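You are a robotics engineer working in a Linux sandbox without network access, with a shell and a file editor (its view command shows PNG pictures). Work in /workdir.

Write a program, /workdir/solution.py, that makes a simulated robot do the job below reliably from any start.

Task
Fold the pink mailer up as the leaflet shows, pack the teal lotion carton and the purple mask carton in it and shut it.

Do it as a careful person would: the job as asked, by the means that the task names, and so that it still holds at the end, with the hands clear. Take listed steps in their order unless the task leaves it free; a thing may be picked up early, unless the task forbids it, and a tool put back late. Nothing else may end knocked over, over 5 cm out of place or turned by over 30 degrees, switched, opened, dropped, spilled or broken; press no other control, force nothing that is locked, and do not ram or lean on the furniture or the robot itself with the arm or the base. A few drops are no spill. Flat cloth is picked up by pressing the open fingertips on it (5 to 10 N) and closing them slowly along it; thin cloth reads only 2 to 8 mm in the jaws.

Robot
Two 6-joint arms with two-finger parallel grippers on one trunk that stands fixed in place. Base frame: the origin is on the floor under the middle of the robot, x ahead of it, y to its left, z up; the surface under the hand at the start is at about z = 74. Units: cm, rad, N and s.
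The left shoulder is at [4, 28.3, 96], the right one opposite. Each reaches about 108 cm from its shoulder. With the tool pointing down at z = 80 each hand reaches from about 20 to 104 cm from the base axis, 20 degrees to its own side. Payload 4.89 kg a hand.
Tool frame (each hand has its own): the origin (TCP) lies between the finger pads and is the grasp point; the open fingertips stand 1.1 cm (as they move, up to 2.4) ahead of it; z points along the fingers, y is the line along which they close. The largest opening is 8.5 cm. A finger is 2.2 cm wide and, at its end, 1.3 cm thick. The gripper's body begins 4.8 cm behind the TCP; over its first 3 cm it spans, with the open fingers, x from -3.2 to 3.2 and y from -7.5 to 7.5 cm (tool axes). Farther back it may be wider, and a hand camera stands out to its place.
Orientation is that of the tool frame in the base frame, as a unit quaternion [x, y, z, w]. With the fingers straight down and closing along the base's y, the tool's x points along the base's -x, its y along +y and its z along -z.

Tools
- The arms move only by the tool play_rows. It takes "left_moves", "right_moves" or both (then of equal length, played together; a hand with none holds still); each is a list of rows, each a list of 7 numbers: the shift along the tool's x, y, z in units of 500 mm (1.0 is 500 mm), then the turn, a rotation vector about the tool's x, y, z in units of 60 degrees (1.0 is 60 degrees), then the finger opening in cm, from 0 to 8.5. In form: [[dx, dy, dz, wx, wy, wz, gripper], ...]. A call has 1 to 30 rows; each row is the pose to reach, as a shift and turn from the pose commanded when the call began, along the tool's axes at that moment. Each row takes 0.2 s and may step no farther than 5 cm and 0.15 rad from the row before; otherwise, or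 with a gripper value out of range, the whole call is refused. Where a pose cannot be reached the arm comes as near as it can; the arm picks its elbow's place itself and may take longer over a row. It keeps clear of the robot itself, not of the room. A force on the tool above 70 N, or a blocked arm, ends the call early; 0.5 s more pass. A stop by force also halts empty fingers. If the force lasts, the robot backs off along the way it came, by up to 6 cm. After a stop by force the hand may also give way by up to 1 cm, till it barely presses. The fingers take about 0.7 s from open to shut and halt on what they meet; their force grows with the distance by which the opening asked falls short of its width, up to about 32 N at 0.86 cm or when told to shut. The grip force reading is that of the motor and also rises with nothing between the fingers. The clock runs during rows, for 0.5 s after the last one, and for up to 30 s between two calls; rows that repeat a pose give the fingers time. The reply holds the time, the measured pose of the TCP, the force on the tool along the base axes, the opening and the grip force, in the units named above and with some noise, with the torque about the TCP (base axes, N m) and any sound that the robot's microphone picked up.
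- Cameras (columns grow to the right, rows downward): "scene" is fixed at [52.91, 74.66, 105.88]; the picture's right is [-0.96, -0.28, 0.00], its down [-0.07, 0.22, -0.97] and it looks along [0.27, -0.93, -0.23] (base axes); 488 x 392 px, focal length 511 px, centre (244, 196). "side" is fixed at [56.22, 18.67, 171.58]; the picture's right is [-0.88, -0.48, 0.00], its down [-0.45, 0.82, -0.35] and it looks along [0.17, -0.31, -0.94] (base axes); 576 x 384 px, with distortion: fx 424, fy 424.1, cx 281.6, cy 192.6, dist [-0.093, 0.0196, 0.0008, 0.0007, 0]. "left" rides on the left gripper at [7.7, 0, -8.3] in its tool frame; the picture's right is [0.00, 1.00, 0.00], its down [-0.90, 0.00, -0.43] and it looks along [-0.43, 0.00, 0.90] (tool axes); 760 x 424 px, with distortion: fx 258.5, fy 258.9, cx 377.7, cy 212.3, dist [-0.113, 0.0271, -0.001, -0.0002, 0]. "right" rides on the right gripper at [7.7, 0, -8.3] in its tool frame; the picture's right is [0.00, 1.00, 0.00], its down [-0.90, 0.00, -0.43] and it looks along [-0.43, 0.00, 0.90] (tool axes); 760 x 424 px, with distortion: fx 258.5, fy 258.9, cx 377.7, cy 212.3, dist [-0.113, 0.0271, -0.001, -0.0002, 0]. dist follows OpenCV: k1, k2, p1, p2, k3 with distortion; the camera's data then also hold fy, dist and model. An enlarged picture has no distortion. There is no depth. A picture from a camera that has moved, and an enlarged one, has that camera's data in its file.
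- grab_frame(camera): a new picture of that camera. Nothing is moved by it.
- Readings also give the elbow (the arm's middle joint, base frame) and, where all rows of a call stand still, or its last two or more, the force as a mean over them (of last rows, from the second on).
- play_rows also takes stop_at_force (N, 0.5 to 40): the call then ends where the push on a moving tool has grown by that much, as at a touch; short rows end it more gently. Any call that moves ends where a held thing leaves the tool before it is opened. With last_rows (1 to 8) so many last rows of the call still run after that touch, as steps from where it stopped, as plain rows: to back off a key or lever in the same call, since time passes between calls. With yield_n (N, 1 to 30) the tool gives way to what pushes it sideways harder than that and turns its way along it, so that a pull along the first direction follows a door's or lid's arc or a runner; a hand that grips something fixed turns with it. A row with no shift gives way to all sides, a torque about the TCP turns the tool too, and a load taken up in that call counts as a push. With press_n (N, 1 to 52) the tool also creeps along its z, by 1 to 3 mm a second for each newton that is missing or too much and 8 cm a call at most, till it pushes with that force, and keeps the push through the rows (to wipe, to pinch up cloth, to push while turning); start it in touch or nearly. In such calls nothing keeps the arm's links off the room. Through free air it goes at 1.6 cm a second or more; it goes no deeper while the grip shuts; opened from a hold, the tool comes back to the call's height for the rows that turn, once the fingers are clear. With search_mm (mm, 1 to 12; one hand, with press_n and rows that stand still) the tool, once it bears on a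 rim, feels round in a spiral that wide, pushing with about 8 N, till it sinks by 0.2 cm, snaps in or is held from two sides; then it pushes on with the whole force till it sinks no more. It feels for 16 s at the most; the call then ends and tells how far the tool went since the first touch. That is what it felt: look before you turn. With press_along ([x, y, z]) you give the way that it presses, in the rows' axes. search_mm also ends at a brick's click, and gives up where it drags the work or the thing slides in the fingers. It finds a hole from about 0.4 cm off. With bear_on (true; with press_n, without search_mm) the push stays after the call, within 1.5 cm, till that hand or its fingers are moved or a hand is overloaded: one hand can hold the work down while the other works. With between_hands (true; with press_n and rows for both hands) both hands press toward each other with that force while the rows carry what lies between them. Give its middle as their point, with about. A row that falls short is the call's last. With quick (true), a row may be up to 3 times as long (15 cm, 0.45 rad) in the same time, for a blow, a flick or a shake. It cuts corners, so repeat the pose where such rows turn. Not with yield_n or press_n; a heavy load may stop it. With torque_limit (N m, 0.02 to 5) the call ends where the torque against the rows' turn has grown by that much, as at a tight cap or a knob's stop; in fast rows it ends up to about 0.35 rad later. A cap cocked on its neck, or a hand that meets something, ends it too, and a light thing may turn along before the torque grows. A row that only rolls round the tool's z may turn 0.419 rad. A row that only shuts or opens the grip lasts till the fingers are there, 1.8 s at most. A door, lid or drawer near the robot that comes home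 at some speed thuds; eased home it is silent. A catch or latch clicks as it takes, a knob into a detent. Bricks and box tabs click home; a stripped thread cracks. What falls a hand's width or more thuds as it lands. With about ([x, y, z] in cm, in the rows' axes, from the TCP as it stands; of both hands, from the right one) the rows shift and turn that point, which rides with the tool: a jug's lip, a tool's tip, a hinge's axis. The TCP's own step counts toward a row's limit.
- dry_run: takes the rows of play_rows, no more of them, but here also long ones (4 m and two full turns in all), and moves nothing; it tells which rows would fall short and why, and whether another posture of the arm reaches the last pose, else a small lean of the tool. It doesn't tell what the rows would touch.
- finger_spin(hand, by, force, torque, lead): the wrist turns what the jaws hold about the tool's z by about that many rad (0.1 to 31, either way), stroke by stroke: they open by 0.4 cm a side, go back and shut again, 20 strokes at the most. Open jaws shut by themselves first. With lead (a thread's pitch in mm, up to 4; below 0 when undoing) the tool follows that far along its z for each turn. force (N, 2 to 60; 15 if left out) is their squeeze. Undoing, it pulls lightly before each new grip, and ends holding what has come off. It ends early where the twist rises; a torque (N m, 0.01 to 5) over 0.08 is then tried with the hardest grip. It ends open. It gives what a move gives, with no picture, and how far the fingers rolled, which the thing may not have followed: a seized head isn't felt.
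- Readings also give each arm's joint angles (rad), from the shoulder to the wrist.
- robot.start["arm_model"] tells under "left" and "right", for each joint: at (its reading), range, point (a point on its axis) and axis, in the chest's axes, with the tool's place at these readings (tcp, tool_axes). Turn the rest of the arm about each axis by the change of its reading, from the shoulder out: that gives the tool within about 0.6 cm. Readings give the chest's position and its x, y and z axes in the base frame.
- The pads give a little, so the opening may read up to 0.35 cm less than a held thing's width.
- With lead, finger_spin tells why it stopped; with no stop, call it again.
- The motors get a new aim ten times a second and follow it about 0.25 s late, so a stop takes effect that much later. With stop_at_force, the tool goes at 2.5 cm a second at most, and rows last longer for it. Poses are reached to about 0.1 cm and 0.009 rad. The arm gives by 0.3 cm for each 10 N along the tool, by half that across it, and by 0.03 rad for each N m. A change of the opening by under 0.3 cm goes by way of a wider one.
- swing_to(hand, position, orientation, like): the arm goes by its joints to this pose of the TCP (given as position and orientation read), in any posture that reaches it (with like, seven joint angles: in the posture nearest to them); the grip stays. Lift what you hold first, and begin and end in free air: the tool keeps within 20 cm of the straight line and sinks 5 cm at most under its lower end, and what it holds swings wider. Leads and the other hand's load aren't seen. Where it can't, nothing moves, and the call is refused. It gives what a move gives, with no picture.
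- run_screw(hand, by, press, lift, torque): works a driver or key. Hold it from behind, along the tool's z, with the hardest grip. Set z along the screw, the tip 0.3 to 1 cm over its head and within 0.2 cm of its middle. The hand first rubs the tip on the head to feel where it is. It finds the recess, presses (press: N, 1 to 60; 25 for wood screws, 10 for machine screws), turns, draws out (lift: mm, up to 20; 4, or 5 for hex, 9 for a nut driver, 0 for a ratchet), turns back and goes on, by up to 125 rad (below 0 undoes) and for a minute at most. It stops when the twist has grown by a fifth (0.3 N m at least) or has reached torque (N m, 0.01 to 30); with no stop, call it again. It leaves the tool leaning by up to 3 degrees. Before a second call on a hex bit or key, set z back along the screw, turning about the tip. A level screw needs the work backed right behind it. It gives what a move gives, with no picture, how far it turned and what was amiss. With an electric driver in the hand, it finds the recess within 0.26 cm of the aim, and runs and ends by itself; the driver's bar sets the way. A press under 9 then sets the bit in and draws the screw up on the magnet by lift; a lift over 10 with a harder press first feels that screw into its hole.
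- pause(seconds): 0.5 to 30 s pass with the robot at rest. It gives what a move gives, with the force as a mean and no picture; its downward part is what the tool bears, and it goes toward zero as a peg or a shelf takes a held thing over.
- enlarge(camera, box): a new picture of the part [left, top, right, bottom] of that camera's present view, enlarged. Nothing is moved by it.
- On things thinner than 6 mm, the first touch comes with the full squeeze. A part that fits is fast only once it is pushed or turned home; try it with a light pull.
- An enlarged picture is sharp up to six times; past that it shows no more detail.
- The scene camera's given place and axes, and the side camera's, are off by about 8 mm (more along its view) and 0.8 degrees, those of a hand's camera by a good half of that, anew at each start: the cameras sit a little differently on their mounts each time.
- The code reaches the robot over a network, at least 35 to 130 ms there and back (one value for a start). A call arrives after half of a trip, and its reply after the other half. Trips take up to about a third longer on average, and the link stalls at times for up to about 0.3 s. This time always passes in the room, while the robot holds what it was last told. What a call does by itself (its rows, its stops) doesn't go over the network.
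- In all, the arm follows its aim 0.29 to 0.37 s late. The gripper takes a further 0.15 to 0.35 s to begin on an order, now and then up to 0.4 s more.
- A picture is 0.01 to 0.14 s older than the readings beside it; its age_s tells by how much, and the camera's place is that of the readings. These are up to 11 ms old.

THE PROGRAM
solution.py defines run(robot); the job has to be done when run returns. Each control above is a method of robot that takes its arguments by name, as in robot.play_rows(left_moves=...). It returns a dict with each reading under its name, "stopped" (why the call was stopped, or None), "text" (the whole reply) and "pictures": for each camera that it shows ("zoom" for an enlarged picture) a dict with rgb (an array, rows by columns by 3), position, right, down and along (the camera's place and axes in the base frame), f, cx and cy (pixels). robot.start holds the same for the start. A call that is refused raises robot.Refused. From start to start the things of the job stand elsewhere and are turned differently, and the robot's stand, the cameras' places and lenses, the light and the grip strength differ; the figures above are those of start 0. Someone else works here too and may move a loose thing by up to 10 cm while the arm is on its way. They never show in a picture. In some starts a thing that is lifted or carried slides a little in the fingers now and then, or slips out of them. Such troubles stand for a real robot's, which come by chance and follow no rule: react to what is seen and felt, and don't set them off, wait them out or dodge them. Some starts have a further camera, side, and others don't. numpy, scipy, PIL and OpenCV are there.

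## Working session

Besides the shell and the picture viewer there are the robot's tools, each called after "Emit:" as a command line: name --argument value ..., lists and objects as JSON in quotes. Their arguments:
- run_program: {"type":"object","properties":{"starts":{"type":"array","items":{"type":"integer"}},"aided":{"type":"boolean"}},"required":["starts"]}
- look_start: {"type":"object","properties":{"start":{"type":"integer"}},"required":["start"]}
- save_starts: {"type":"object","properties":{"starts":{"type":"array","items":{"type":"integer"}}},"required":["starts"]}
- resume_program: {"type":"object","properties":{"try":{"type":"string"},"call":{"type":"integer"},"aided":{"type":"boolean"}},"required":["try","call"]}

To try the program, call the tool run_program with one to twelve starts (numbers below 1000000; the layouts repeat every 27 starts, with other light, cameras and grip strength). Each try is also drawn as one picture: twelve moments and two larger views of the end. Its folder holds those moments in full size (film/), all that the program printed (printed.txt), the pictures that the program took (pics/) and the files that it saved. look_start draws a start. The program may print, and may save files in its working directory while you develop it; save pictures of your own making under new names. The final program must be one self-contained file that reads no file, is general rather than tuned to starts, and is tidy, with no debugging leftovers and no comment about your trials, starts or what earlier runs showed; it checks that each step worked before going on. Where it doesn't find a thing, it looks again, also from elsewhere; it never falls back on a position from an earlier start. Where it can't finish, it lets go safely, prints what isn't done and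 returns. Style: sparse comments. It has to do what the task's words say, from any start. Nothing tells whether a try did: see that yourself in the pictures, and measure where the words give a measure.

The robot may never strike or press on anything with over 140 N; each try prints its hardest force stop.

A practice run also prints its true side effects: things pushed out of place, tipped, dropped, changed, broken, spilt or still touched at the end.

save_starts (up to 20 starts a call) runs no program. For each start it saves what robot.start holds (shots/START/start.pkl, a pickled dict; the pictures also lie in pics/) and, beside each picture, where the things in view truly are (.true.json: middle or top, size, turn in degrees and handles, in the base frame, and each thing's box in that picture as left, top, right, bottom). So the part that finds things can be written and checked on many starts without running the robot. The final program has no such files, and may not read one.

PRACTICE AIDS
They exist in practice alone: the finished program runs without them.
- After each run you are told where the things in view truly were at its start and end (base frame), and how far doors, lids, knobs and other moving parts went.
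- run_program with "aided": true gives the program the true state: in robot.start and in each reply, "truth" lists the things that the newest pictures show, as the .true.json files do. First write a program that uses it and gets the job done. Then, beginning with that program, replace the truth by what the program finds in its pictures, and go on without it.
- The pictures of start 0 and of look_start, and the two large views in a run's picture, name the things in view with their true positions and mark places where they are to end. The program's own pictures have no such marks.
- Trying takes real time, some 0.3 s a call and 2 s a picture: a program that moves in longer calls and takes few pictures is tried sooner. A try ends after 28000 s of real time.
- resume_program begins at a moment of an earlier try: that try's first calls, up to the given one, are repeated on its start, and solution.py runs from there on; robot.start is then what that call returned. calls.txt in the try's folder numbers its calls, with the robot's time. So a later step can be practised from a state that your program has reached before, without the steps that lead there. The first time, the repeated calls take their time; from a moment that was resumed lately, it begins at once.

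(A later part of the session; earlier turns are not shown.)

```bash
cd /workdir; sed -n 1,400p dev/job.py
```

```text
SURVEY = [((22, 62, 37), (-90, 10, 0)), ((22, 76, 34), (0, 0, 90)), ((22, 76, 34), (0, 0, -90))]
SECOND_SURVEY = [((36, 60, 40), (-90, 15, 0)), ((13, 64, 41), (-90, 15, 0)), ((34, 72, 37), (0, 0, 90))]
PRESS_POINTS = [(18.5, 0), (-18.5, 0), (12, 0), (-12, 0), (0, -8.5), (6, -8.5), (-6, -8.5), (0, 23.5),
                (5, 18.5), (-5, 18.5), (0, 13), (6, 8), (-6, 8), (6, 0), (-6, 0)]
MIDDLE = (0, 4.5, 0)
FREE = {'x': 9, 'y': 9, 'yaw': 20}
ROLLED = {'outer': 90, 'top': 84, 'inner': 96, 'front ear': 90, 'back ear': 90}


def within_reach(side, p):
    return np.hypot(p[0] - 4, p[1] + 28.3 * side) < 91


def on_side(side, angles):
    return {f'{HAND[side]} {part}': angle for part, angle in angles.items()}


def looseness(state):
    """How far each entry of the mailer's state may be from what is expected."""
    spread = dict(FREE)
    for wall in ('front', 'back'):
        if state.get(wall):
            spread[wall] = 8
            spread.update({f'{h} {wall} ear': 12 for h in HANDS if not state.get(h + ' outer')})
    if state.get('back'):
        spread.update({part: 12 if abs(state.get(part, 0)) > 20 else 2 for part in ('lid', 'flap', 'left wing', 'right wing')})
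    spread.update({h + ' outer': 4 for h in HANDS if state.get(h + ' outer')})
    return spread


def near(a, b, distance, angle):
    return np.linalg.norm((a.origin - b.origin)[:2]) < distance and abs(wrap(a.yaw - b.yaw)) < angle


class Job:
    def __init__(self, robot):
        self.robot, self.arms = robot, Arms(robot)
        self.cameras = {h: Camera() for h in HANDS}
        self.top, self.spot, self.mailer, self.leaflet, self.cartons = 74., None, None, None, {}

    # Looking

    def look(self, *hands):
        return [View(self.robot.grab_frame(camera=h)['pictures'][h], self.cameras[h]) for h in hands or HANDS]

    def tour(self, stops):
        views, floor = [], Place([0, 0, self.top])
        for point, lean in stops:
            self.arms.both(*([tip(floor.on(side).at(*point), floor.on(side).tool(*lean))] for side in HAND), step=4.5, settle=2)
            views += self.look()
        return views

    def survey(self):
        """Find the blank, calibrate both hand cameras on its outline, then find the rest."""
        anywhere = {'x': 78, 'y': 0, 'z': self.top, 'yaw': 0}
        for stops in (SURVEY, SECOND_SURVEY, SURVEY):
            views = self.tour(stops)
            for camera in self.cameras.values():
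                camera.mount = np.zeros(6)
            guess = search(MAILER, views, anywhere, np.arange(52, 102, 2.5), np.arange(-40, 41, 2.5), np.arange(0, 360, 10))
            self.mailer, quality = fit(MAILER, views, guess, FREE, calibrate=True)
            self.edge = table_edge(views, self.top)
            if quality > .65 and self.edge:
                break
        else:
            raise Trouble('the flat mailer or the table edge is not found')
        self.see_leaflet(views)
        self.home = self.leaflet
        known = Plan.cover(MAILER, self.mailer)
        for carton in (TEAL, PURPLE):
            self.cartons[carton] = anywhere
            self.find_carton(carton, views)
            known |= Plan.cover(carton, self.cartons[carton])
        self.clutter = Plan.clutter(views, self.top, known) & (Plan.x > self.edge + 1)
        blocked = Plan.y[self.clutter & (Plan.x < self.edge + 28) & (Plan.distance(known) > 4)]
        right, left = blocked[blocked < -15].max(initial=-75), blocked[blocked > 15].min(initial=75)
        centre = np.clip(0, right + 41, left - 41) if left - right > 82 else (left + right) / 2
        self.spot = Place([self.edge + 7.6, centre, self.top], -90)
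        self.reversed = Place([max(self.edge + 12.5, 72.5), centre, self.top], 90)

    def see_leaflet(self, views):
        guess = self.leaflet or {'x': self.edge + 43, 'y': 0, 'z': self.top, 'yaw': -90}
        xs, ys = (np.arange(-r, r + 1, 1.5) for r in ((12, 12) if self.leaflet else (19.5, 42)))
        guess = search(LEAFLET, views, guess, guess['x'] + xs, guess['y'] + ys, np.arange(-135, -44, 5))
        found, quality = fit(LEAFLET, views, guess, FREE)
        if quality > .5:
            self.leaflet = found
        return quality > .5

    def see_carton(self, carton, views, radius):
        state = self.cartons[carton]
        for wide in (False, True):
            if wide:
                xs, ys = (np.arange(max(state[k] - radius, a), min(state[k] + radius, b), 1.5) for k, a, b in (('x', 50, 112), ('y', -62, 62)))
                state = search(carton, views, state, xs, ys, np.arange(0, 180, 15))
            found, quality = fit(carton, views, state, FREE, reaches=(9, 6, 4, 3, 3))
            if quality > .45 and agreement(carton, views, found) > 12:
                self.cartons[carton] = found
                return True
        return False

    def find_carton(self, carton, views):
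        if not (self.see_carton(carton, views, 70) or any(self.see_carton(carton, self.tour(s), 70) for s in (SECOND_SURVEY, SURVEY))):
            raise Trouble(f'the {carton.name} is not found')

    def see_mailer(self, views, options=({},), radius=14):
        """Fit each set of crease angles and keep the one that the pictures bear out, the first if in doubt."""
        for wide in (False, True):
            fits = []
            for option in options:
                guess = {**self.mailer, **option}
                if wide:
                    steps = np.arange(-radius, radius + 1, 2.)
                    guess = search(MAILER, views, guess, guess['x'] + steps, guess['y'] + steps, guess['yaw'] + np.arange(-48, 49, 6))
                state, quality = fit(MAILER, views, guess, looseness(guess))
                fits.append((agreement(MAILER, views, state) + 4 * (not fits), quality, state))
            _, quality, state = max(fits, key=lambda f: f[0])
            if quality > .55:
                self.mailer = state
                return True
        return False

    def locate(self, *options):
        """Stand by and find the mailer; from elsewhere if that fails."""
        self.stand_by()
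        self.views = self.look()
        if not self.see_mailer(self.views, options or ({},)):
            self.views = self.tour(SECOND_SURVEY)
            self.stand_by()
            if not self.see_mailer(self.views, options or ({},), 24):
                raise Trouble('the mailer is not found in the shape expected')
        return place_of(self.mailer)

    def confirm(self, *hands):
        """The mailer's place once it is held; it must not have been moved since the last look."""
        before = place_of(self.mailer)
        if not self.see_mailer(self.look(*hands)):
            return before
        if not near(before, place_of(self.mailer), 1.6, 6):
            raise Trouble('the mailer has moved')
        return place_of(self.mailer)

    # Common moves

    def stand_by(self, *sides):
        frames = [self.spot.on(side) for side in sides or HAND]
        self.arms.run({HAND[f.side]: [tip(f.at(25, -8, 22), f.tool(-20, 25))] for f in frames}, settle=2)

    def retreat(self):
        """Let go and back both hands out along their fingers, then up."""
        arms = self.arms
        for hand in sorted(HANDS, key=lambda h: -arms.aim[h][0][2]):
            p, R = arms.pose(hand)
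            arms.aim[hand] = p, R, arms.aim[hand][2]
            if .1 < arms.opening(hand) < 6:
                arms.move({hand: [(p, R, max(arms.opening(hand) + 1, 2.5))]}, settle=2)
            out = backed(arms.aim[hand], 7)
            arms.move({hand: [out, shifted(out, UP * np.clip(self.top + 26 - out[0][2], 0, 16))]}, step=2)

    def persist(self, what, step, done, tries=3):
        for _ in range(tries):
            try:
                step()
            except Trouble as trouble:
                print(f'{what}: {trouble}')
                self.retreat()
            if done():
                return
        raise Trouble(f'could not {what}')

    # Cartons

    def grasps(self, carton, state, leans):
        for lean in leans:
            for yaw in sorted((wrap(state['yaw']), wrap(state['yaw'] + 180)), key=abs):
                for side in sorted(HAND, key=lambda s: s * state['y']):
                    if abs(yaw) < 125:
                        yield HAND[side], yaw, lean

    def grasp_pose(self, carton, state, yaw, lean):
        frame = place_of({**state, 'yaw': yaw - 90})
        return tip(frame.at(0, -max(lean - 15, 0) / 8, .35 + 1.1 * sin(lean)), frame.tool(-90, lean), carton.width)

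    def choose_grasp(self, carton, state, leans):
        for hand, yaw, lean in self.grasps(carton, state, leans):
            pose = self.grasp_pose(carton, state, yaw, lean)
            if self.arms.reaches(hand, shifted(pose, 9 * UP), pose):
                return hand, yaw, lean

    def pick(self, carton, leans):
        """Take the carton across its width; gives the hand and the tool's lean."""
        arms, wide = self.arms, min(carton.width + 3, OPEN)
        state = self.cartons[carton]
        grasp = self.choose_grasp(carton, state, leans)
        if not grasp:
            raise Trouble(f'the {carton.name} is out of reach')
        hand, yaw, lean = grasp
        pose = (*self.grasp_pose(carton, state, yaw, lean)[:2], wide)
        arms.go(hand, shifted(pose, UP * 20 - 5 * vec(1, 0, 0)), shifted(pose, 9 * UP), settle=2)
        self.see_carton(carton, self.look(hand), 14)
        now = self.cartons[carton]
        yaw += (now['yaw'] - yaw + 90) % 180 - 90
        if np.hypot(now['x'] - state['x'], now['y'] - state['y']) > 2 or abs(yaw - grasp[1]) > 15:
            raise Trouble(f'the {carton.name} has moved')
        pose = (*self.grasp_pose(carton, now, yaw, lean)[:2], wide)
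        arms.go(hand, shifted(pose, 3 * UP), step=2.5)
        arms.ease(hand, pose)
        if abs(arms.grip(hand, carton.width - 1) - carton.width) > .55:
            arms.grip(hand, wide)
            raise Trouble(f'the {carton.name} is not in the fingers')
        arms.shift(hand, 3.5 * UP, step=1.5, carrying=True)
        return hand, lean

    def work_zone(self):
        """Table cells over which the blank and the fingers will pass."""
        x, y = Plan.x - self.edge, Plan.y - self.spot.origin[1]
        zone = (np.abs(y) < 36) & (x < 12) | (np.hypot(x - 9.5, y) < 24.5)
        blank = place_of(self.mailer)
        for _ in range(8):
            way = self.plan_stroke(blank, self.reversed)[0]
            for blank in way:
                zone |= Plan.cover(MAILER, state_of(blank))
            if near(blank, self.reversed, 1, 2):
                break
        return zone

    def park(self, carton, zone):
        arms, state = self.arms, self.cartons[carton]
        room = np.minimum(Plan.distance(zone) - 1.5, Plan.distance(self.clutter) - 5.5)
        if self.leaflet:
            x, y = Plan.local(place_of(self.leaflet))
            room = np.minimum(room, np.maximum(np.abs(x) - LEAFLET.width / 2, -y) - 10)
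        for other in set(self.cartons) - {carton}:
            room = np.minimum(room, Plan.distance(Plan.cover(other, self.cartons[other])) - 4)
        spots = [{**state, 'x': self.edge + x, 'y': y, 'yaw': 0} for x in range(12, 27, 2) for y in range(-58, 59, 2)]
        spots.sort(key=lambda s: np.hypot(s['x'] - state['x'], s['y'] - state['y']) - 30 * min(room[Plan.cover(carton, s)].min(), 0))
        hand, lean = self.pick(carton, (carton.lean, 20, 30))
        spot = next((s for s in spots[:12] if arms.reaches(hand, self.grasp_pose(carton, s, 0, min(lean, carton.lean)))), spots[0])
        pose = (*self.grasp_pose(carton, spot, 0, lean)[:2], arms.aim[hand][2])
        arms.go(hand, shifted(pose, 3.5 * UP), shifted(pose, 1.5 * UP), step=2.5, carrying=True)
        arms.touch(hand, pose)
        self.cartons[carton] = spot
        arms.grip(hand, carton.width + 2)
        arms.shift(hand, 14 * UP)

    def clear_way(self):
        """Move aside each carton that is in the way or too far off to be taken for packing."""
        for carton in self.cartons:
            def clear():
                state = self.cartons[carton]
                return (Plan.distance(self.work_zone())[Plan.cover(carton, state)].min() > .5
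                        and self.choose_grasp(carton, state, [carton.lean]))

            def moved():
                self.locate()
                self.find_carton(carton, self.views)
                return clear()

            if not clear():
                self.persist(f'move the {carton.name} aside', lambda: self.park(carton, self.work_zone()), moved, 4)

    def put_in(self, carton):
        """The teal carton goes on the floor against the back wall, the purple one across it."""
        arms = self.arms
        hand, _ = self.pick(carton, [carton.lean])
        side, grip = -1 if hand == 'left' else 1, arms.aim[hand][2]
        y, z, lean, roll = (.4, .78, 10, 0) if carton is TEAL else (-.5, 4.1, 20, 90)

        def at(frame, x, y, z):
            return (*tip(frame.at(x, y, z), frame.tool(-90, lean, roll), carton.width)[:2], grip)

        frame = place_of(self.mailer).on(side)
        arms.go(hand, at(frame, 23, -1, 4.5), at(frame, 17, -1, 8.3), step=2.5, settle=2, carrying=True)
        self.see_mailer(self.look(HAND[-side]))
        frame = place_of(self.mailer).on(side)
        arms.go(hand, at(frame, 17, -1, 8.3), at(frame, 0, -1, 8.3), at(frame, 0, y, 7.8), step=2, carrying=True)
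        arms.touch(hand, at(frame, 0, y, z), step=.6)
        if arms.pose(hand)[0][2] > at(frame, 0, y, z + .9)[0][2]:
            raise Trouble(f'the {carton.name} does not go in')
        arms.grip(hand, carton.width + 1)
        arms.go(hand, backed(arms.aim[hand], 2), backed(arms.aim[hand], 12), step=2)

    def is_inside(self, carton, box):
        frame = box.on(-1 if box.origin[1] > 0 else 1)
        hand = HAND[frame.side]
        self.arms.go(hand, tip(frame.at(2, 1, 26), frame.tool(-90, 10)), settle=2)
        view, = self.look(hand)
        x, y = np.meshgrid(np.arange(-7.75, 8, .5), np.arange(-4.75, 5, .5))
        opening = box.origin + np.dstack([x, y, 0 * x + 6.2]) @ box.axes.T
        return sample(view.colours[carton.colour][0], view.project(opening)).sum() / 4 > 6

    def pack(self, carton):
        def packed():
            if self.is_inside(carton, self.locate()):
                return True
            self.find_carton(carton, self.views)

        self.see_carton(carton, self.views, 14)
        self.persist(f'pack the {carton.name}', lambda: self.put_in(carton), packed, 4)
        del self.cartons[carton]

    # Moving the mailer

    def plan_stroke(self, blank, goal):
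        """Largest part of the way to the goal that two fingertips pressed on the blank can slide it."""
        start, end, turn = blank.at(*MIDDLE), goal.at(*MIDDLE), wrap(goal.yaw - blank.yaw)
        if np.linalg.norm(end - start) > 5 and abs(turn) > 15:
            turn = 0.
        best = None
        for part in np.linspace(1, .1, 10):
            if abs(turn * part) > 62:
                continue
            way = []
            for t in np.linspace(0, part, 9):
                yaw = blank.yaw + turn * t
                way.append(Place(start + (end - start) * t - rz(yaw) @ MIDDLE, yaw))
            tracks = [np.array([w.at(x, y, CARD) for w in way]) for x, y in PRESS_POINTS]
            tracks = [t for t in tracks if t[:, 0].min() > self.edge + 2.5 and t[:, 0].max() < self.edge + 30]
            for a in [t for t in tracks if all(within_reach(-1, p) for p in t)]:
                for b in [t for t in tracks if all(within_reach(1, p) for p in t)]:
                    span = np.linalg.norm(a[0] - b[0])
                    score = part * min(span, 34) ** 1.5 + .01 * span
                    if (a - b)[:, 1].min() > 15 and (best is None or score > best[0]):
                        best = score, way, (a, b), turn * part
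        if best is None:
            raise Trouble('the blank is out of reach')
        return best[1:]

    def slide(self, goal, stay=None):
        arms, blank = self.arms, place_of(self.mailer)
        way, tracks, turn = self.plan_stroke(blank, goal)
        ways = []
        for side, track in zip(HAND, tracks):
            rolls = np.linspace(-turn / 2, turn / 2, len(track)) * side
            ways.append([against(p, UP, self.spot.on(side).tool(-45, 24, r)) for p, r in zip(track, rolls)])
        arms.both(*([shifted(w[0], 11 * UP)] for w in ways), settle=2)
        self.confirm()
        arms.both(*([shifted(w[0], 2.5 * UP)] for w in ways), step=2.5)
        if arms.move({h: [shifted(w[0], .6 * UP)] for h, w in zip(HANDS, ways)}, step=1, stop_at_force=5):
            raise Trouble('something lies on the blank')
        arms.both(*([shifted(w[0], -.75 * UP)] for w in ways), step=.4, settle=1)
        arms.both(*([shifted(p, -.75 * UP) for p in w[1:]] for w in ways), step=.8, settle=1)
        self.mailer.update(state_of(way[-1]))
        arms.run({h: [shifted(w[-1], rise * UP) for rise in (0, .8, 2, 10)] for h, w in zip(HANDS, ways) if h != stay})

    def catch(self):
        """Where along the leaflet the blank is caught under it, and how deep."""
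        if self.leaflet:
            x, y, _ = place_of(self.leaflet).local(MAILER.rim(self.mailer)).T
            under = (np.abs(x) < LEAFLET.width / 2) & (y > 0)
            if under.any():
                return np.average(x[under], weights=y[under]), y[under].max()

    def near_corner(self):
        firm = Plan.distance(~Plan.cover(MAILER, self.mailer)) > 1.6
        return vec(*Plan.grid[firm][np.argmin((Plan.x + .05 * np.abs(Plan.y - self.mailer['y']))[firm])], self.top + CARD / 2)

    def on_board(self, leaflet, along, side):
        """Pose with the fingertips against the foot of the leaflet's board."""
        board, slope = place_of(leaflet), LEAFLET.slope
        point = board.at(along, 2 * cos(slope), .4 + 2 * sin(slope))
        return against(point, board.dir(0, -sin(slope), cos(slope)), board.on(side).tool(-60, 42))

    def pull_free(self):
        """Draw the blank until a corner overhangs the table, pinch it there and push the leaflet off."""
        arms, blank, (along, depth) = self.arms, place_of(self.mailer), self.catch()
        side = 1 if place_of(self.leaflet).at(along, 0, 0)[1] > 0 else -1
        hand, pusher = HAND[side], HAND[-side]
        draw = max(self.near_corner()[0] - self.edge + 3.5, depth + self.leaflet['x'] - self.home['x'], 0)
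        self.slide(Place(blank.origin - vec(1.35 * draw, 0, 0), blank.yaw), pusher)
        self.stand_by(side)
        views = self.look(hand)
        corner = self.see_mailer(views) and self.see_leaflet(views) and self.catch() and [self.near_corner()]
        if not corner or corner[0][0] > self.edge - 2.4:
            return self.lift_off(pusher)
        for toward in (-60, -50, -40, -30):
            R = self.spot.on(side).tool(toward, 90, toward)
            pinch = (*tip(corner[0] + 1.1 * R[:, 2], R)[:2], 4)
            way = shifted(backed(pinch, 3), 12 * UP), backed(pinch, 3)
            if arms.reaches(hand, *way, pinch):
                break
        arms.go(hand, way[0])
        arms.ease(hand, way[1], pinch)
        self.pinch(hand)
        self.lift_off(pusher)
        along, depth = self.catch()
        push = self.on_board(self.leaflet, np.clip(along, -18, 18), -side)
        ahead = unit((push[0] - corner[0]) * [1, 1, 0])
        arms.go(pusher, shifted(push, 9 * UP - 3 * ahead), shifted(push, -2 * ahead), step=2.5)
        for k in np.linspace(0, depth + 2.5, 6):
            arms.touch(pusher, shifted(push, k * ahead), newtons=40, step=.4)
        arms.go(pusher, backed(arms.aim[pusher], 4), shifted(backed(arms.aim[pusher], 6), 10 * UP), step=2.5)
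        self.let_go(hand, 4, 4)
        arms.shift(hand, 14 * UP)

    def put_leaflet_back(self):
        now, goal = ({HAND[side]: self.on_board(state, 12 * side, side) for side in HAND} for state in (self.leaflet, self.home))
        self.arms.run({h: [shifted(pose, vec(-4, 0, 10)), shifted(pose, vec(-2, 0, 0))] for h, pose in now.items()})
```

```bash
cd /workdir; sed -n 400,760p dev/job.py
```

```text
        self.arms.run({h: [shifted(pose, vec(-4, 0, 10)), shifted(pose, vec(-2, 0, 0))] for h, pose in now.items()})
        self.arms.move({h: [pose] for h, pose in goal.items()}, step=.7, stop_at_force=15)
        self.arms.run({h: [backed(self.arms.aim[h], 12)] for h in HANDS})

    def free_blank(self):
        def look():
            self.locate()
            return self.see_leaflet(self.views) or self.see_leaflet(self.tour(SURVEY[:1]))

        if self.catch():
            self.persist('free the blank from the leaflet', self.pull_free, lambda: look() and not self.catch(), 5)
            for _ in range(2):
                if self.leaflet['x'] < self.home['x'] - 2 or abs(self.leaflet['yaw'] - self.home['yaw']) > 10:
                    self.put_leaflet_back()
                    look()

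    def bring_to_edge(self):
        def in_place():
            blank = self.locate()
            off = blank.origin - self.reversed.origin
            self.see_leaflet(self.views)
            for carton in self.cartons:
                self.see_carton(carton, self.views, 12)
            return abs(wrap(blank.yaw - self.reversed.yaw)) < 6 and abs(off[0]) < 1.5 and abs(off[1]) < 2.5

        def stroke():
            self.free_blank()
            self.clear_way()
            self.slide(self.reversed)

        if not in_place():
            self.persist('slide the blank to the edge', stroke, in_place, 8)

    def carry(self):
        """Carry the mailer by its upright tuck flap to where its front wall overhangs the table."""
        arms, box, goal = self.arms, place_of(self.mailer), self.spot
        side = -1 if box.origin[1] > 0 else 1
        hand, turn = HAND[side], wrap(goal.yaw - box.yaw)
        if abs(turn) > 150 and turn * side > 0:
            turn -= 360 * side
        rolls = [wrap(box.yaw + k) for k in (0, 180)]
        R = rz(min(rolls, key=lambda r: max(abs(r), abs(r + turn)) - .3 * side * r)) @ DOWN
        flap = MAILER.point(self.mailer, 'flap', 0, 26.5)
        arms.go(hand, shifted(arms.aim[hand], 6 * UP), tip(flap + 6 * UP, R, OPEN), tip(flap + 1 * UP, R, OPEN))
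        arms.ease(hand, tip(flap - 3.2 * UP, R, OPEN))
        self.pinch(hand)
        held = box.local(arms.aim[hand][0]) * [1, 0, 1] + [0, 5.45, 0]
        way = [(Place(goal.origin, box.yaw + turn * t).at(*held) + 1.2 * UP, rz(turn * t) @ R, SHUT) for t in np.linspace(0, 1, 2 + int(abs(turn) / 16))]
        arms.go(hand, shifted(arms.aim[hand], 1.2 * UP), *way, shifted(way[-1], -1.2 * UP), step=1.6, turn=.1, settle=1, carrying=True)
        self.mailer.update(state_of(goal))
        arms.grip(hand, OPEN)
        arms.shift(hand, 7 * UP)

    def put_in_place(self, depth=3.5, angle=9):
        def in_place():
            off = place_of(self.mailer).origin - self.spot.origin
            return abs(off[0]) < depth and abs(off[1]) < 3.5 and abs(wrap(self.mailer['yaw'] - self.spot.yaw)) < angle

        if not in_place():
            self.persist('carry the mailer into place', self.carry, lambda: self.locate() and in_place(), 4)
        return place_of(self.mailer)

    # Holding

    def pinch(self, hand):
        if not .1 < self.arms.grip(hand, SHUT) < .7:
            raise Trouble('the card is not between the fingers')

    def hold_front(self, side, slack=3., height=2.8, opening=4.5):
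        """The hand opposite the working side pinches the front wall and presses the box down."""
        box = self.put_in_place()
        arms, frame, hand = self.arms, box.on(side), HAND[-side]
        pose = (*tip(frame.at(-2.7, -5.15, height), frame.tool(180, 30, -90), 4.5)[:2], opening)
        pose = swung(pose, box.at(0, -5.15, .12), box.dir(1, 0, 0), slack)
        lean = frame.dir(0, -6.1 * cos(min(self.mailer['front'] + slack, 90)), 0)
        arms.go(hand, shifted(backed(pose, 10), frame.dir(0, -1, 0)), shifted(backed(pose, 5), lean), step=2.5)
        arms.ease(hand, shifted(backed(pose, 2), lean), pose)
        self.pinch(hand)
        arms.bear(hand, 14)
        return self.confirm(HAND[side]).on(side)

    def hold_top(self, side):
        """Two fingertips press on a side wall's outer edge, clear of the lid."""
        arms, frame, hand = self.arms, self.put_in_place().on(side), HAND[side]
        pose = tip(frame.at(9.45, -1.2, 6.2), frame.tool(0, 18, 90), 5)
        arms.go(hand, shifted(pose, frame.dir(4, 0, 8)), shifted(pose, .8 * UP), step=2.5, settle=1)
        arms.bear(hand, 20)
        return self.confirm(HAND[-side]).on(-side)

    def lift_off(self, hand):
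        pose = self.arms.aim[hand]
        self.arms.go(hand, shifted(pose, .8 * UP), shifted(pose, 2 * UP), shifted(backed(pose, 6), 8 * UP))

    def let_go(self, hand, opening=4.5, back=9):
        self.arms.grip(hand, opening)
        self.arms.go(hand, backed(self.arms.aim[hand], back), step=2.5)

    # Folding

    def fold_wall(self, wall):
        """Lift the near wall where it overhangs the table and crease it well past upright."""
        arms, side = self.arms, -1 if self.mailer['y'] > 0 else 1
        pusher, holder = HAND[side], HAND[-side]
        length, x, low, overlap, turn = (21.45, -4.5, 56, 2.4, 180) if wall == 'back' else (6.05, -6.3, 35, 1.8, 0)
        frame = Place(place_of(self.mailer).origin, self.mailer['yaw'] - turn, side)
        hold = against(frame.at(-13.4, 2.3, CARD), UP, frame.tool(180, 56, 90))
        arms.go(holder, shifted(hold, 10 * UP), shifted(hold, 1 * UP), settle=1)
        arms.bear(holder, 22)
        frame = Place(self.confirm(pusher).origin, self.mailer['yaw'] - turn, side)

        def push(angle, radius):
            normal = frame.dir(0, -sin(angle), -cos(angle))
            point = frame.at(x, -5.15 - radius * cos(angle), .12 + radius * sin(angle)) + normal * .12
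            return against(point, normal, frame.tool(-90, np.interp(angle, [35, 80, 95, 150], [35, low, low, 35])))

        far = length - overlap + .9
        under = shifted(push(0, far), -(1.45 * overlap + 1.2) * UP)
        before = shifted(under, frame.dir(0, -3.5, 0))
        arms.go(pusher, shifted(before, 14 * UP), before, settle=1)
        arms.ease(pusher, under)
        arms.go(pusher, *[push(a, far) for a in (0, 15, 30, 45, 60, 75, 85)], *[push(a, 4.4) for a in range(90, 140, 8)], step=1.4)
        arms.go(pusher, push(165, 4.4), step=.4)
        arms.wait(10)
        arms.go(pusher, *[push(a, 4.4) for a in np.linspace(165, 70, 6)], backed(push(70, 4.4), 6), step=1.2)
        self.lift_off(holder)

    def raise_wall(self, wall):
        def fold():
            if wall == 'front':
                self.put_in_place(.7, 4)
            elif not self.mailer.get(wall):
                self.bring_to_edge()
            self.fold_wall(wall)

        def upright():
            ears = {f'{h} {wall} ear': -12 for h in HANDS}
            self.locate(*[{wall: a, **ears} for a in (88, 70, 45)], {wall: 0, **dict.fromkeys(ears, 0)})
            return self.mailer[wall] > 80

        self.persist(f'fold the {wall} wall up', fold, upright)

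    def fold_ears(self, frame):
        arms, hand = self.arms, HAND[frame.side]

        def push(end, angle, radius=3.2):
            normal = frame.dir(sin(angle), end * cos(angle), 0)
            point = frame.at(8.49 + radius * cos(angle), end * (5.3 - radius * sin(angle)), 2.7) + normal * .12
            if end < 0:
                return against(point, normal, frame.tool(-20, 12))
            toward, lean, roll = (np.interp(angle, [-40, 20, 60, 100, 140], v) for v in
                                  ([0, 0, -30, -60, -70], [42, 40, 28, 20, 20], [90, 90, 60, 25, 0]))
            return against(point, normal, frame.tool(toward, lean, roll))

        start = shifted(push(1, -30), frame.dir(0, 2, 0))
        outside = shifted(start, frame.dir(6, 0, 2))
        arms.go(hand, shifted(outside, frame.dir(3, -6, 6)), outside, start, step=2.5)
        arms.go(hand, *[push(1, a) for a in np.linspace(-30, 158, 13)], step=.8)
        arms.wait(5)
        arms.go(hand, *[push(1, a) for a in (140, 120, 100, 80)], step=.45)
        arms.shift(hand, frame.dir(2.3, 0, 0))
        start = shifted(push(-1, -30), frame.dir(0, -2, 0))
        arms.go(hand, shifted(arms.aim[hand], frame.dir(0, -2, 7)), shifted(start, 7 * UP), start, step=2.5)
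        arms.go(hand, *[push(-1, a) for a in np.linspace(-30, 158, 13)], step=.8)
        arms.wait(5)
        arms.go(hand, *[push(-1, a) for a in (140, 120, 100, 80)], step=.45)
        arms.go(hand, shifted(arms.aim[hand], frame.dir(1.5, 0, 0)), shifted(arms.aim[hand], frame.dir(3.5, 0, 7)), step=2)

    def turn_ears_in(self, side):
        def fold():
            self.fold_ears(self.hold_front(side))
            self.let_go(HAND[-side])

        def folded():
            self.locate(*[on_side(side, {'front ear': a, 'back ear': b}) for a in (85, 20) for b in (85, 20)])
            return min(self.mailer[f'{HAND[side]} {wall} ear'] for wall in ('front', 'back')) > 60

        self.persist(f'fold the {HAND[side]} ears in', fold, folded)

    def right_back_wall(self, frame):
        """Push the lid from behind until the back wall stands upright."""
        arms, hand = self.arms, HAND[frame.side]

        def push(angle):
            normal = frame.dir(0, sin(angle), -cos(angle))
            return against(frame.at(10.8, 5.15 + 11 * cos(angle), 11 * sin(angle)) + normal * .12, normal, frame.tool(0, 50, 90))

        outside = frame.dir(5, 0, 2)
        arms.go(hand, shifted(push(58), outside), push(58), *[push(a) for a in (70, 80, 90, 96)], step=2.5, settle=1)
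        arms.go(hand, push(80), shifted(push(80), outside), step=2.5)

    def nudge_ears(self, frame):
        """An ear that has sprung out would jam the rising wall."""
        arms, hand = self.arms, HAND[frame.side]
        outside, inside = (against(frame.at(x, 0, 2.2), frame.dir(1, 0, 0), frame.tool(0, 20, 90), 1.6) for x in (11.5, 7.5))
        arms.go(hand, shifted(outside, frame.dir(3, 0, 7)), outside, step=2.5)
        arms.go(hand, inside, step=.8, settle=2)
        arms.go(hand, shifted(inside, frame.dir(2, 0, 0)), step=.3)
        arms.go(hand, shifted(outside, frame.dir(3, 0, 4)))

    def roll_side(self, frame):
        """Raise the side wall, roll its inner wall over and press the tab into its slot."""
        arms, hand, holder = self.arms, HAND[frame.side], HAND[-frame.side]

        def lead(x, z, lean, grip):
            """Pose with the tip of the finger nearer the box at (x, z)."""
            R = rotv(np.cross(UP, frame.dir(1, 0, 0)) * np.radians(lean)) @ frame.tool(-90, 10)
            return tip(frame.at(x, -.6, z) + frame.dir(cos(lean), 0, -sin(lean)) * (grip / 2 + .375), R, grip)

        def raising(angle):
            lean, grip = np.interp(angle, [20, 90], [45, 28]), np.interp(angle, [45, 90], [0, 5.5])
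            return lead(8.82 + 10.2 * cos(angle) + .5 * sin(angle), .12 + 10.2 * sin(angle) - .3 * cos(angle), lean, grip)

        def tucking(angle):
            lean, first = np.interp(angle, [0, 90, 135, 170], [28, 22, 12, 0]), min(angle, 90)
            gap = .12 + .375 * abs(cos(angle + lean))
            x = 8.82 - .68 * sin(first) - 4.1 * sin(angle) + gap * cos(angle)
            z = 6.22 + .68 * cos(first) + 4.1 * cos(angle) + gap * sin(angle)
            return lead(x, z + np.interp(angle, [150, 180], [.2, 1.]), lean, 5.5 if angle < 70 else min(5.5, (9.05 - x) / cos(lean) - .375))

        level = (*arms.pose(holder), SHUT)
        pivot = frame.at(-8.9 if self.mailer.get(holder + ' outer') else -21.5, 0, 0)
        tilt = np.degrees(5.6 / np.linalg.norm(frame.at(21.6, 0, 0) - pivot))
        half, full = (swung(level, pivot, np.cross(frame.dir(1, 0, 0), UP), a) for a in (tilt / 2, tilt))
        under = lead(19.4, 2.5, 45, SHUT)
        outside = shifted(under, frame.dir(5.5, 0, 0))
        arms.go(hand, shifted(outside, 8 * UP), outside)
        arms.go(holder, half, full, step=.6, settle=1)
        arms.go(hand, under, step=1.5)
        arms.go(holder, half, level, step=.6)
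        arms.bear(holder, 16)
        arms.go(hand, *[raising(a) for a in range(20, 91, 10)], step=1.2)
        for part in ((15, 30, 45), (60, 75, 90), (105, 120, 135), (145, 155), (165, 172), (180,)):
            arms.go(hand, *[tucking(a) for a in part], step=.5, settle=2)
        arms.grip(hand, .4)
        arms.shift(hand, -1.5 * UP, step=.3, settle=2)
        arms.grip(hand, 3)
        arms.shift(hand, 8 * UP, step=2)

    def lock_side(self, side):
        def roll():
            frame = self.hold_front(side)
            if not self.mailer.get(HAND[-side] + ' outer'):
                self.right_back_wall(frame)
            self.nudge_ears(frame)
            self.roll_side(frame)
            self.let_go(HAND[-side])

        def locked():
            others = [(0, 0, 0), (40, 0, 0), (50, 40, 40), (75, 50, 50)]
            self.locate(on_side(side, ROLLED), *[on_side(side, dict(zip(ROLLED, angles))) for angles in others])
            return self.mailer[HAND[side] + ' inner'] == ROLLED['inner']

        self.persist(f'lock the {HAND[side]} side wall', roll, locked)

    def fold_wing(self, frame):
        arms, hand = self.arms, HAND[frame.side]

        def push(angle, radius=4.3):
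            normal = frame.dir(sin(angle), cos(angle), 0)
            point = frame.at(7.7 + radius * cos(angle), np.interp(angle, [100, 170], [4.8, 5.6]) - radius * sin(angle), 11.6) + normal * .12
            toward, lean, roll = (np.interp(angle, [0, 20, 60, 100, 150], v) for v in
                                  ([0, 0, -25, -60, -85], [50, 46, 34, 26, 28], [90, 90, 60, 25, 0]))
            return against(point, normal, frame.tool(toward, lean, roll))

        start = shifted(push(0), frame.dir(0, 2.6, 0))
        outside = shifted(start, frame.dir(5, 0, 2))
        arms.go(hand, shifted(outside, frame.dir(3, -4, 4)), outside, start, step=2.5)
        for part in np.linspace(0, 180, 18).reshape(6, 3):
            arms.go(hand, *[push(a) for a in part], step=.8)
        arms.wait(4)
        out = shifted(push(85), frame.dir(2, 0, 0))
        arms.go(hand, *[push(a) for a in (160, 140, 120, 100, 85)], out, shifted(out, frame.dir(4, -3, 5)), step=1.2)

    def turn_wing_in(self, side):
        name = HAND[side] + ' wing'

        def fold():
            self.fold_wing(self.hold_front(side, -1.5, 3.9, 2.8))
            self.let_go(HAND[-side], 2.5)

        self.persist(f'fold the {name} in', fold, lambda: self.locate(*[{name: a} for a in (96, 60, 25, 0)]) and self.mailer[name] > 84)

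    def fold_flap(self, frame):
        arms, hand = self.arms, HAND[frame.side]
        pinch = tip(frame.at(1.5, 5.2, 18.4), frame.tool(0, 0, 90), 7)
        arms.go(hand, shifted(pinch, frame.dir(8, -4, 8)), shifted(pinch, 6 * UP), pinch, step=2.5, settle=1)
        self.pinch(hand)
        way = [swung(arms.aim[hand], frame.at(0, 5.2, 16.2), frame.on(1).dir(1, 0, 0), a) for a in np.linspace(0, 96, 13)]
        arms.go(hand, *way, turn=.1)
        arms.wait(8)
        arms.go(hand, *way[:6:-1], turn=.1)
        self.let_go(hand, 5)

    def shut_lid(self, frame):
        arms, hand = self.arms, HAND[frame.side]

        def jaws(lid, flap=None, lean=0.):
            """One fingertip on the lid behind the flap's crease, the other on the flap or wide open."""
            crease = vec(5.3 - 9.96 * sin(lid), 6.22 + 9.96 * cos(lid))
            back, grip = crease + vec(2.4 * sin(lid) + .12 * cos(lid), .12 * sin(lid) - 2.4 * cos(lid)), OPEN
            if flap is not None:
                a = lid + flap
                span = back - crease - vec(.12 * cos(a) - 3.4 * sin(a), .12 * sin(a) + 3.4 * cos(a))
                lean, grip = np.degrees(np.arctan2(span[1], span[0])), np.linalg.norm(span)
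            return tip(frame.at(0, *(back - grip / 2 * vec(cos(lean), sin(lean)))), frame.tool(-90, lean, 90), grip)

        start = jaws(-10, lean=-10)
        arms.go(hand, shifted(arms.aim[hand], 6 * UP), shifted(start, 9 * UP), start, step=2.5)
        arms.go(hand, *[jaws(a, lean=-12) for a in range(0, 51, 10)], step=.8)
        for part in ((45, 60, 75), (90, 100, 110)):
            arms.go(hand, *[jaws(50, a) for a in part], step=.5, turn=.07, settle=1)
        arms.go(hand, jaws(55, 110), jaws(60, 110), jaws(65, 108), step=.5, turn=.07, settle=1)
        arms.go(hand, jaws(66, lean=20), *[jaws(a, lean=10) for a in (72, 80, 86, 91)], step=.5, turn=.07)
        arms.wait(10)
        arms.go(hand, shifted(arms.aim[hand], 2 * UP), shifted(arms.aim[hand], 10 * UP), step=1)

    def close(self):
        def shut():
            side = 1 if self.mailer['y'] > 0 else -1
            frame = self.hold_top(side)
            self.fold_flap(frame)
            self.shut_lid(frame)
            self.lift_off(HAND[side])

        def is_shut():
            self.locate(*[{'lid': a, 'flap': b} for a, b in ((90, 88), (75, 80), (50, 55), (25, 55), (0, 55), (0, 0))])
            return self.mailer['lid'] > 84

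        self.persist('shut the lid', shut, is_shut)

    def steps(self):
        yield 'find the things', self.survey
        for wall in ('back', 'front'):
            yield f'fold the {wall} wall up', lambda: self.raise_wall(wall)
        for side in (1, -1):
            yield f'fold the {HAND[side]} ears in', lambda: self.turn_ears_in(side)
        for side in (-1, 1):
            yield f'lock the {HAND[side]} side wall', lambda: self.lock_side(side)
        for carton in (TEAL, PURPLE):
            yield f'pack the {carton.name}', lambda: self.pack(carton)
        for side in (1, -1):
            yield f'fold the {HAND[side]} wing in', lambda: self.turn_wing_in(side)
        yield 'shut the lid', self.close


def run(robot):
    job = Job(robot)
    steps = job.steps()
    for what, step in steps:
        try:
            step()
        except (Trouble, robot.Refused) as trouble:
            print(f'Stopped: {trouble}. Not done: ' + ', '.join([what] + [later for later, _ in steps]) + '.')
            job.retreat()
            return
    print('The mailer is folded, packed and shut.')
```

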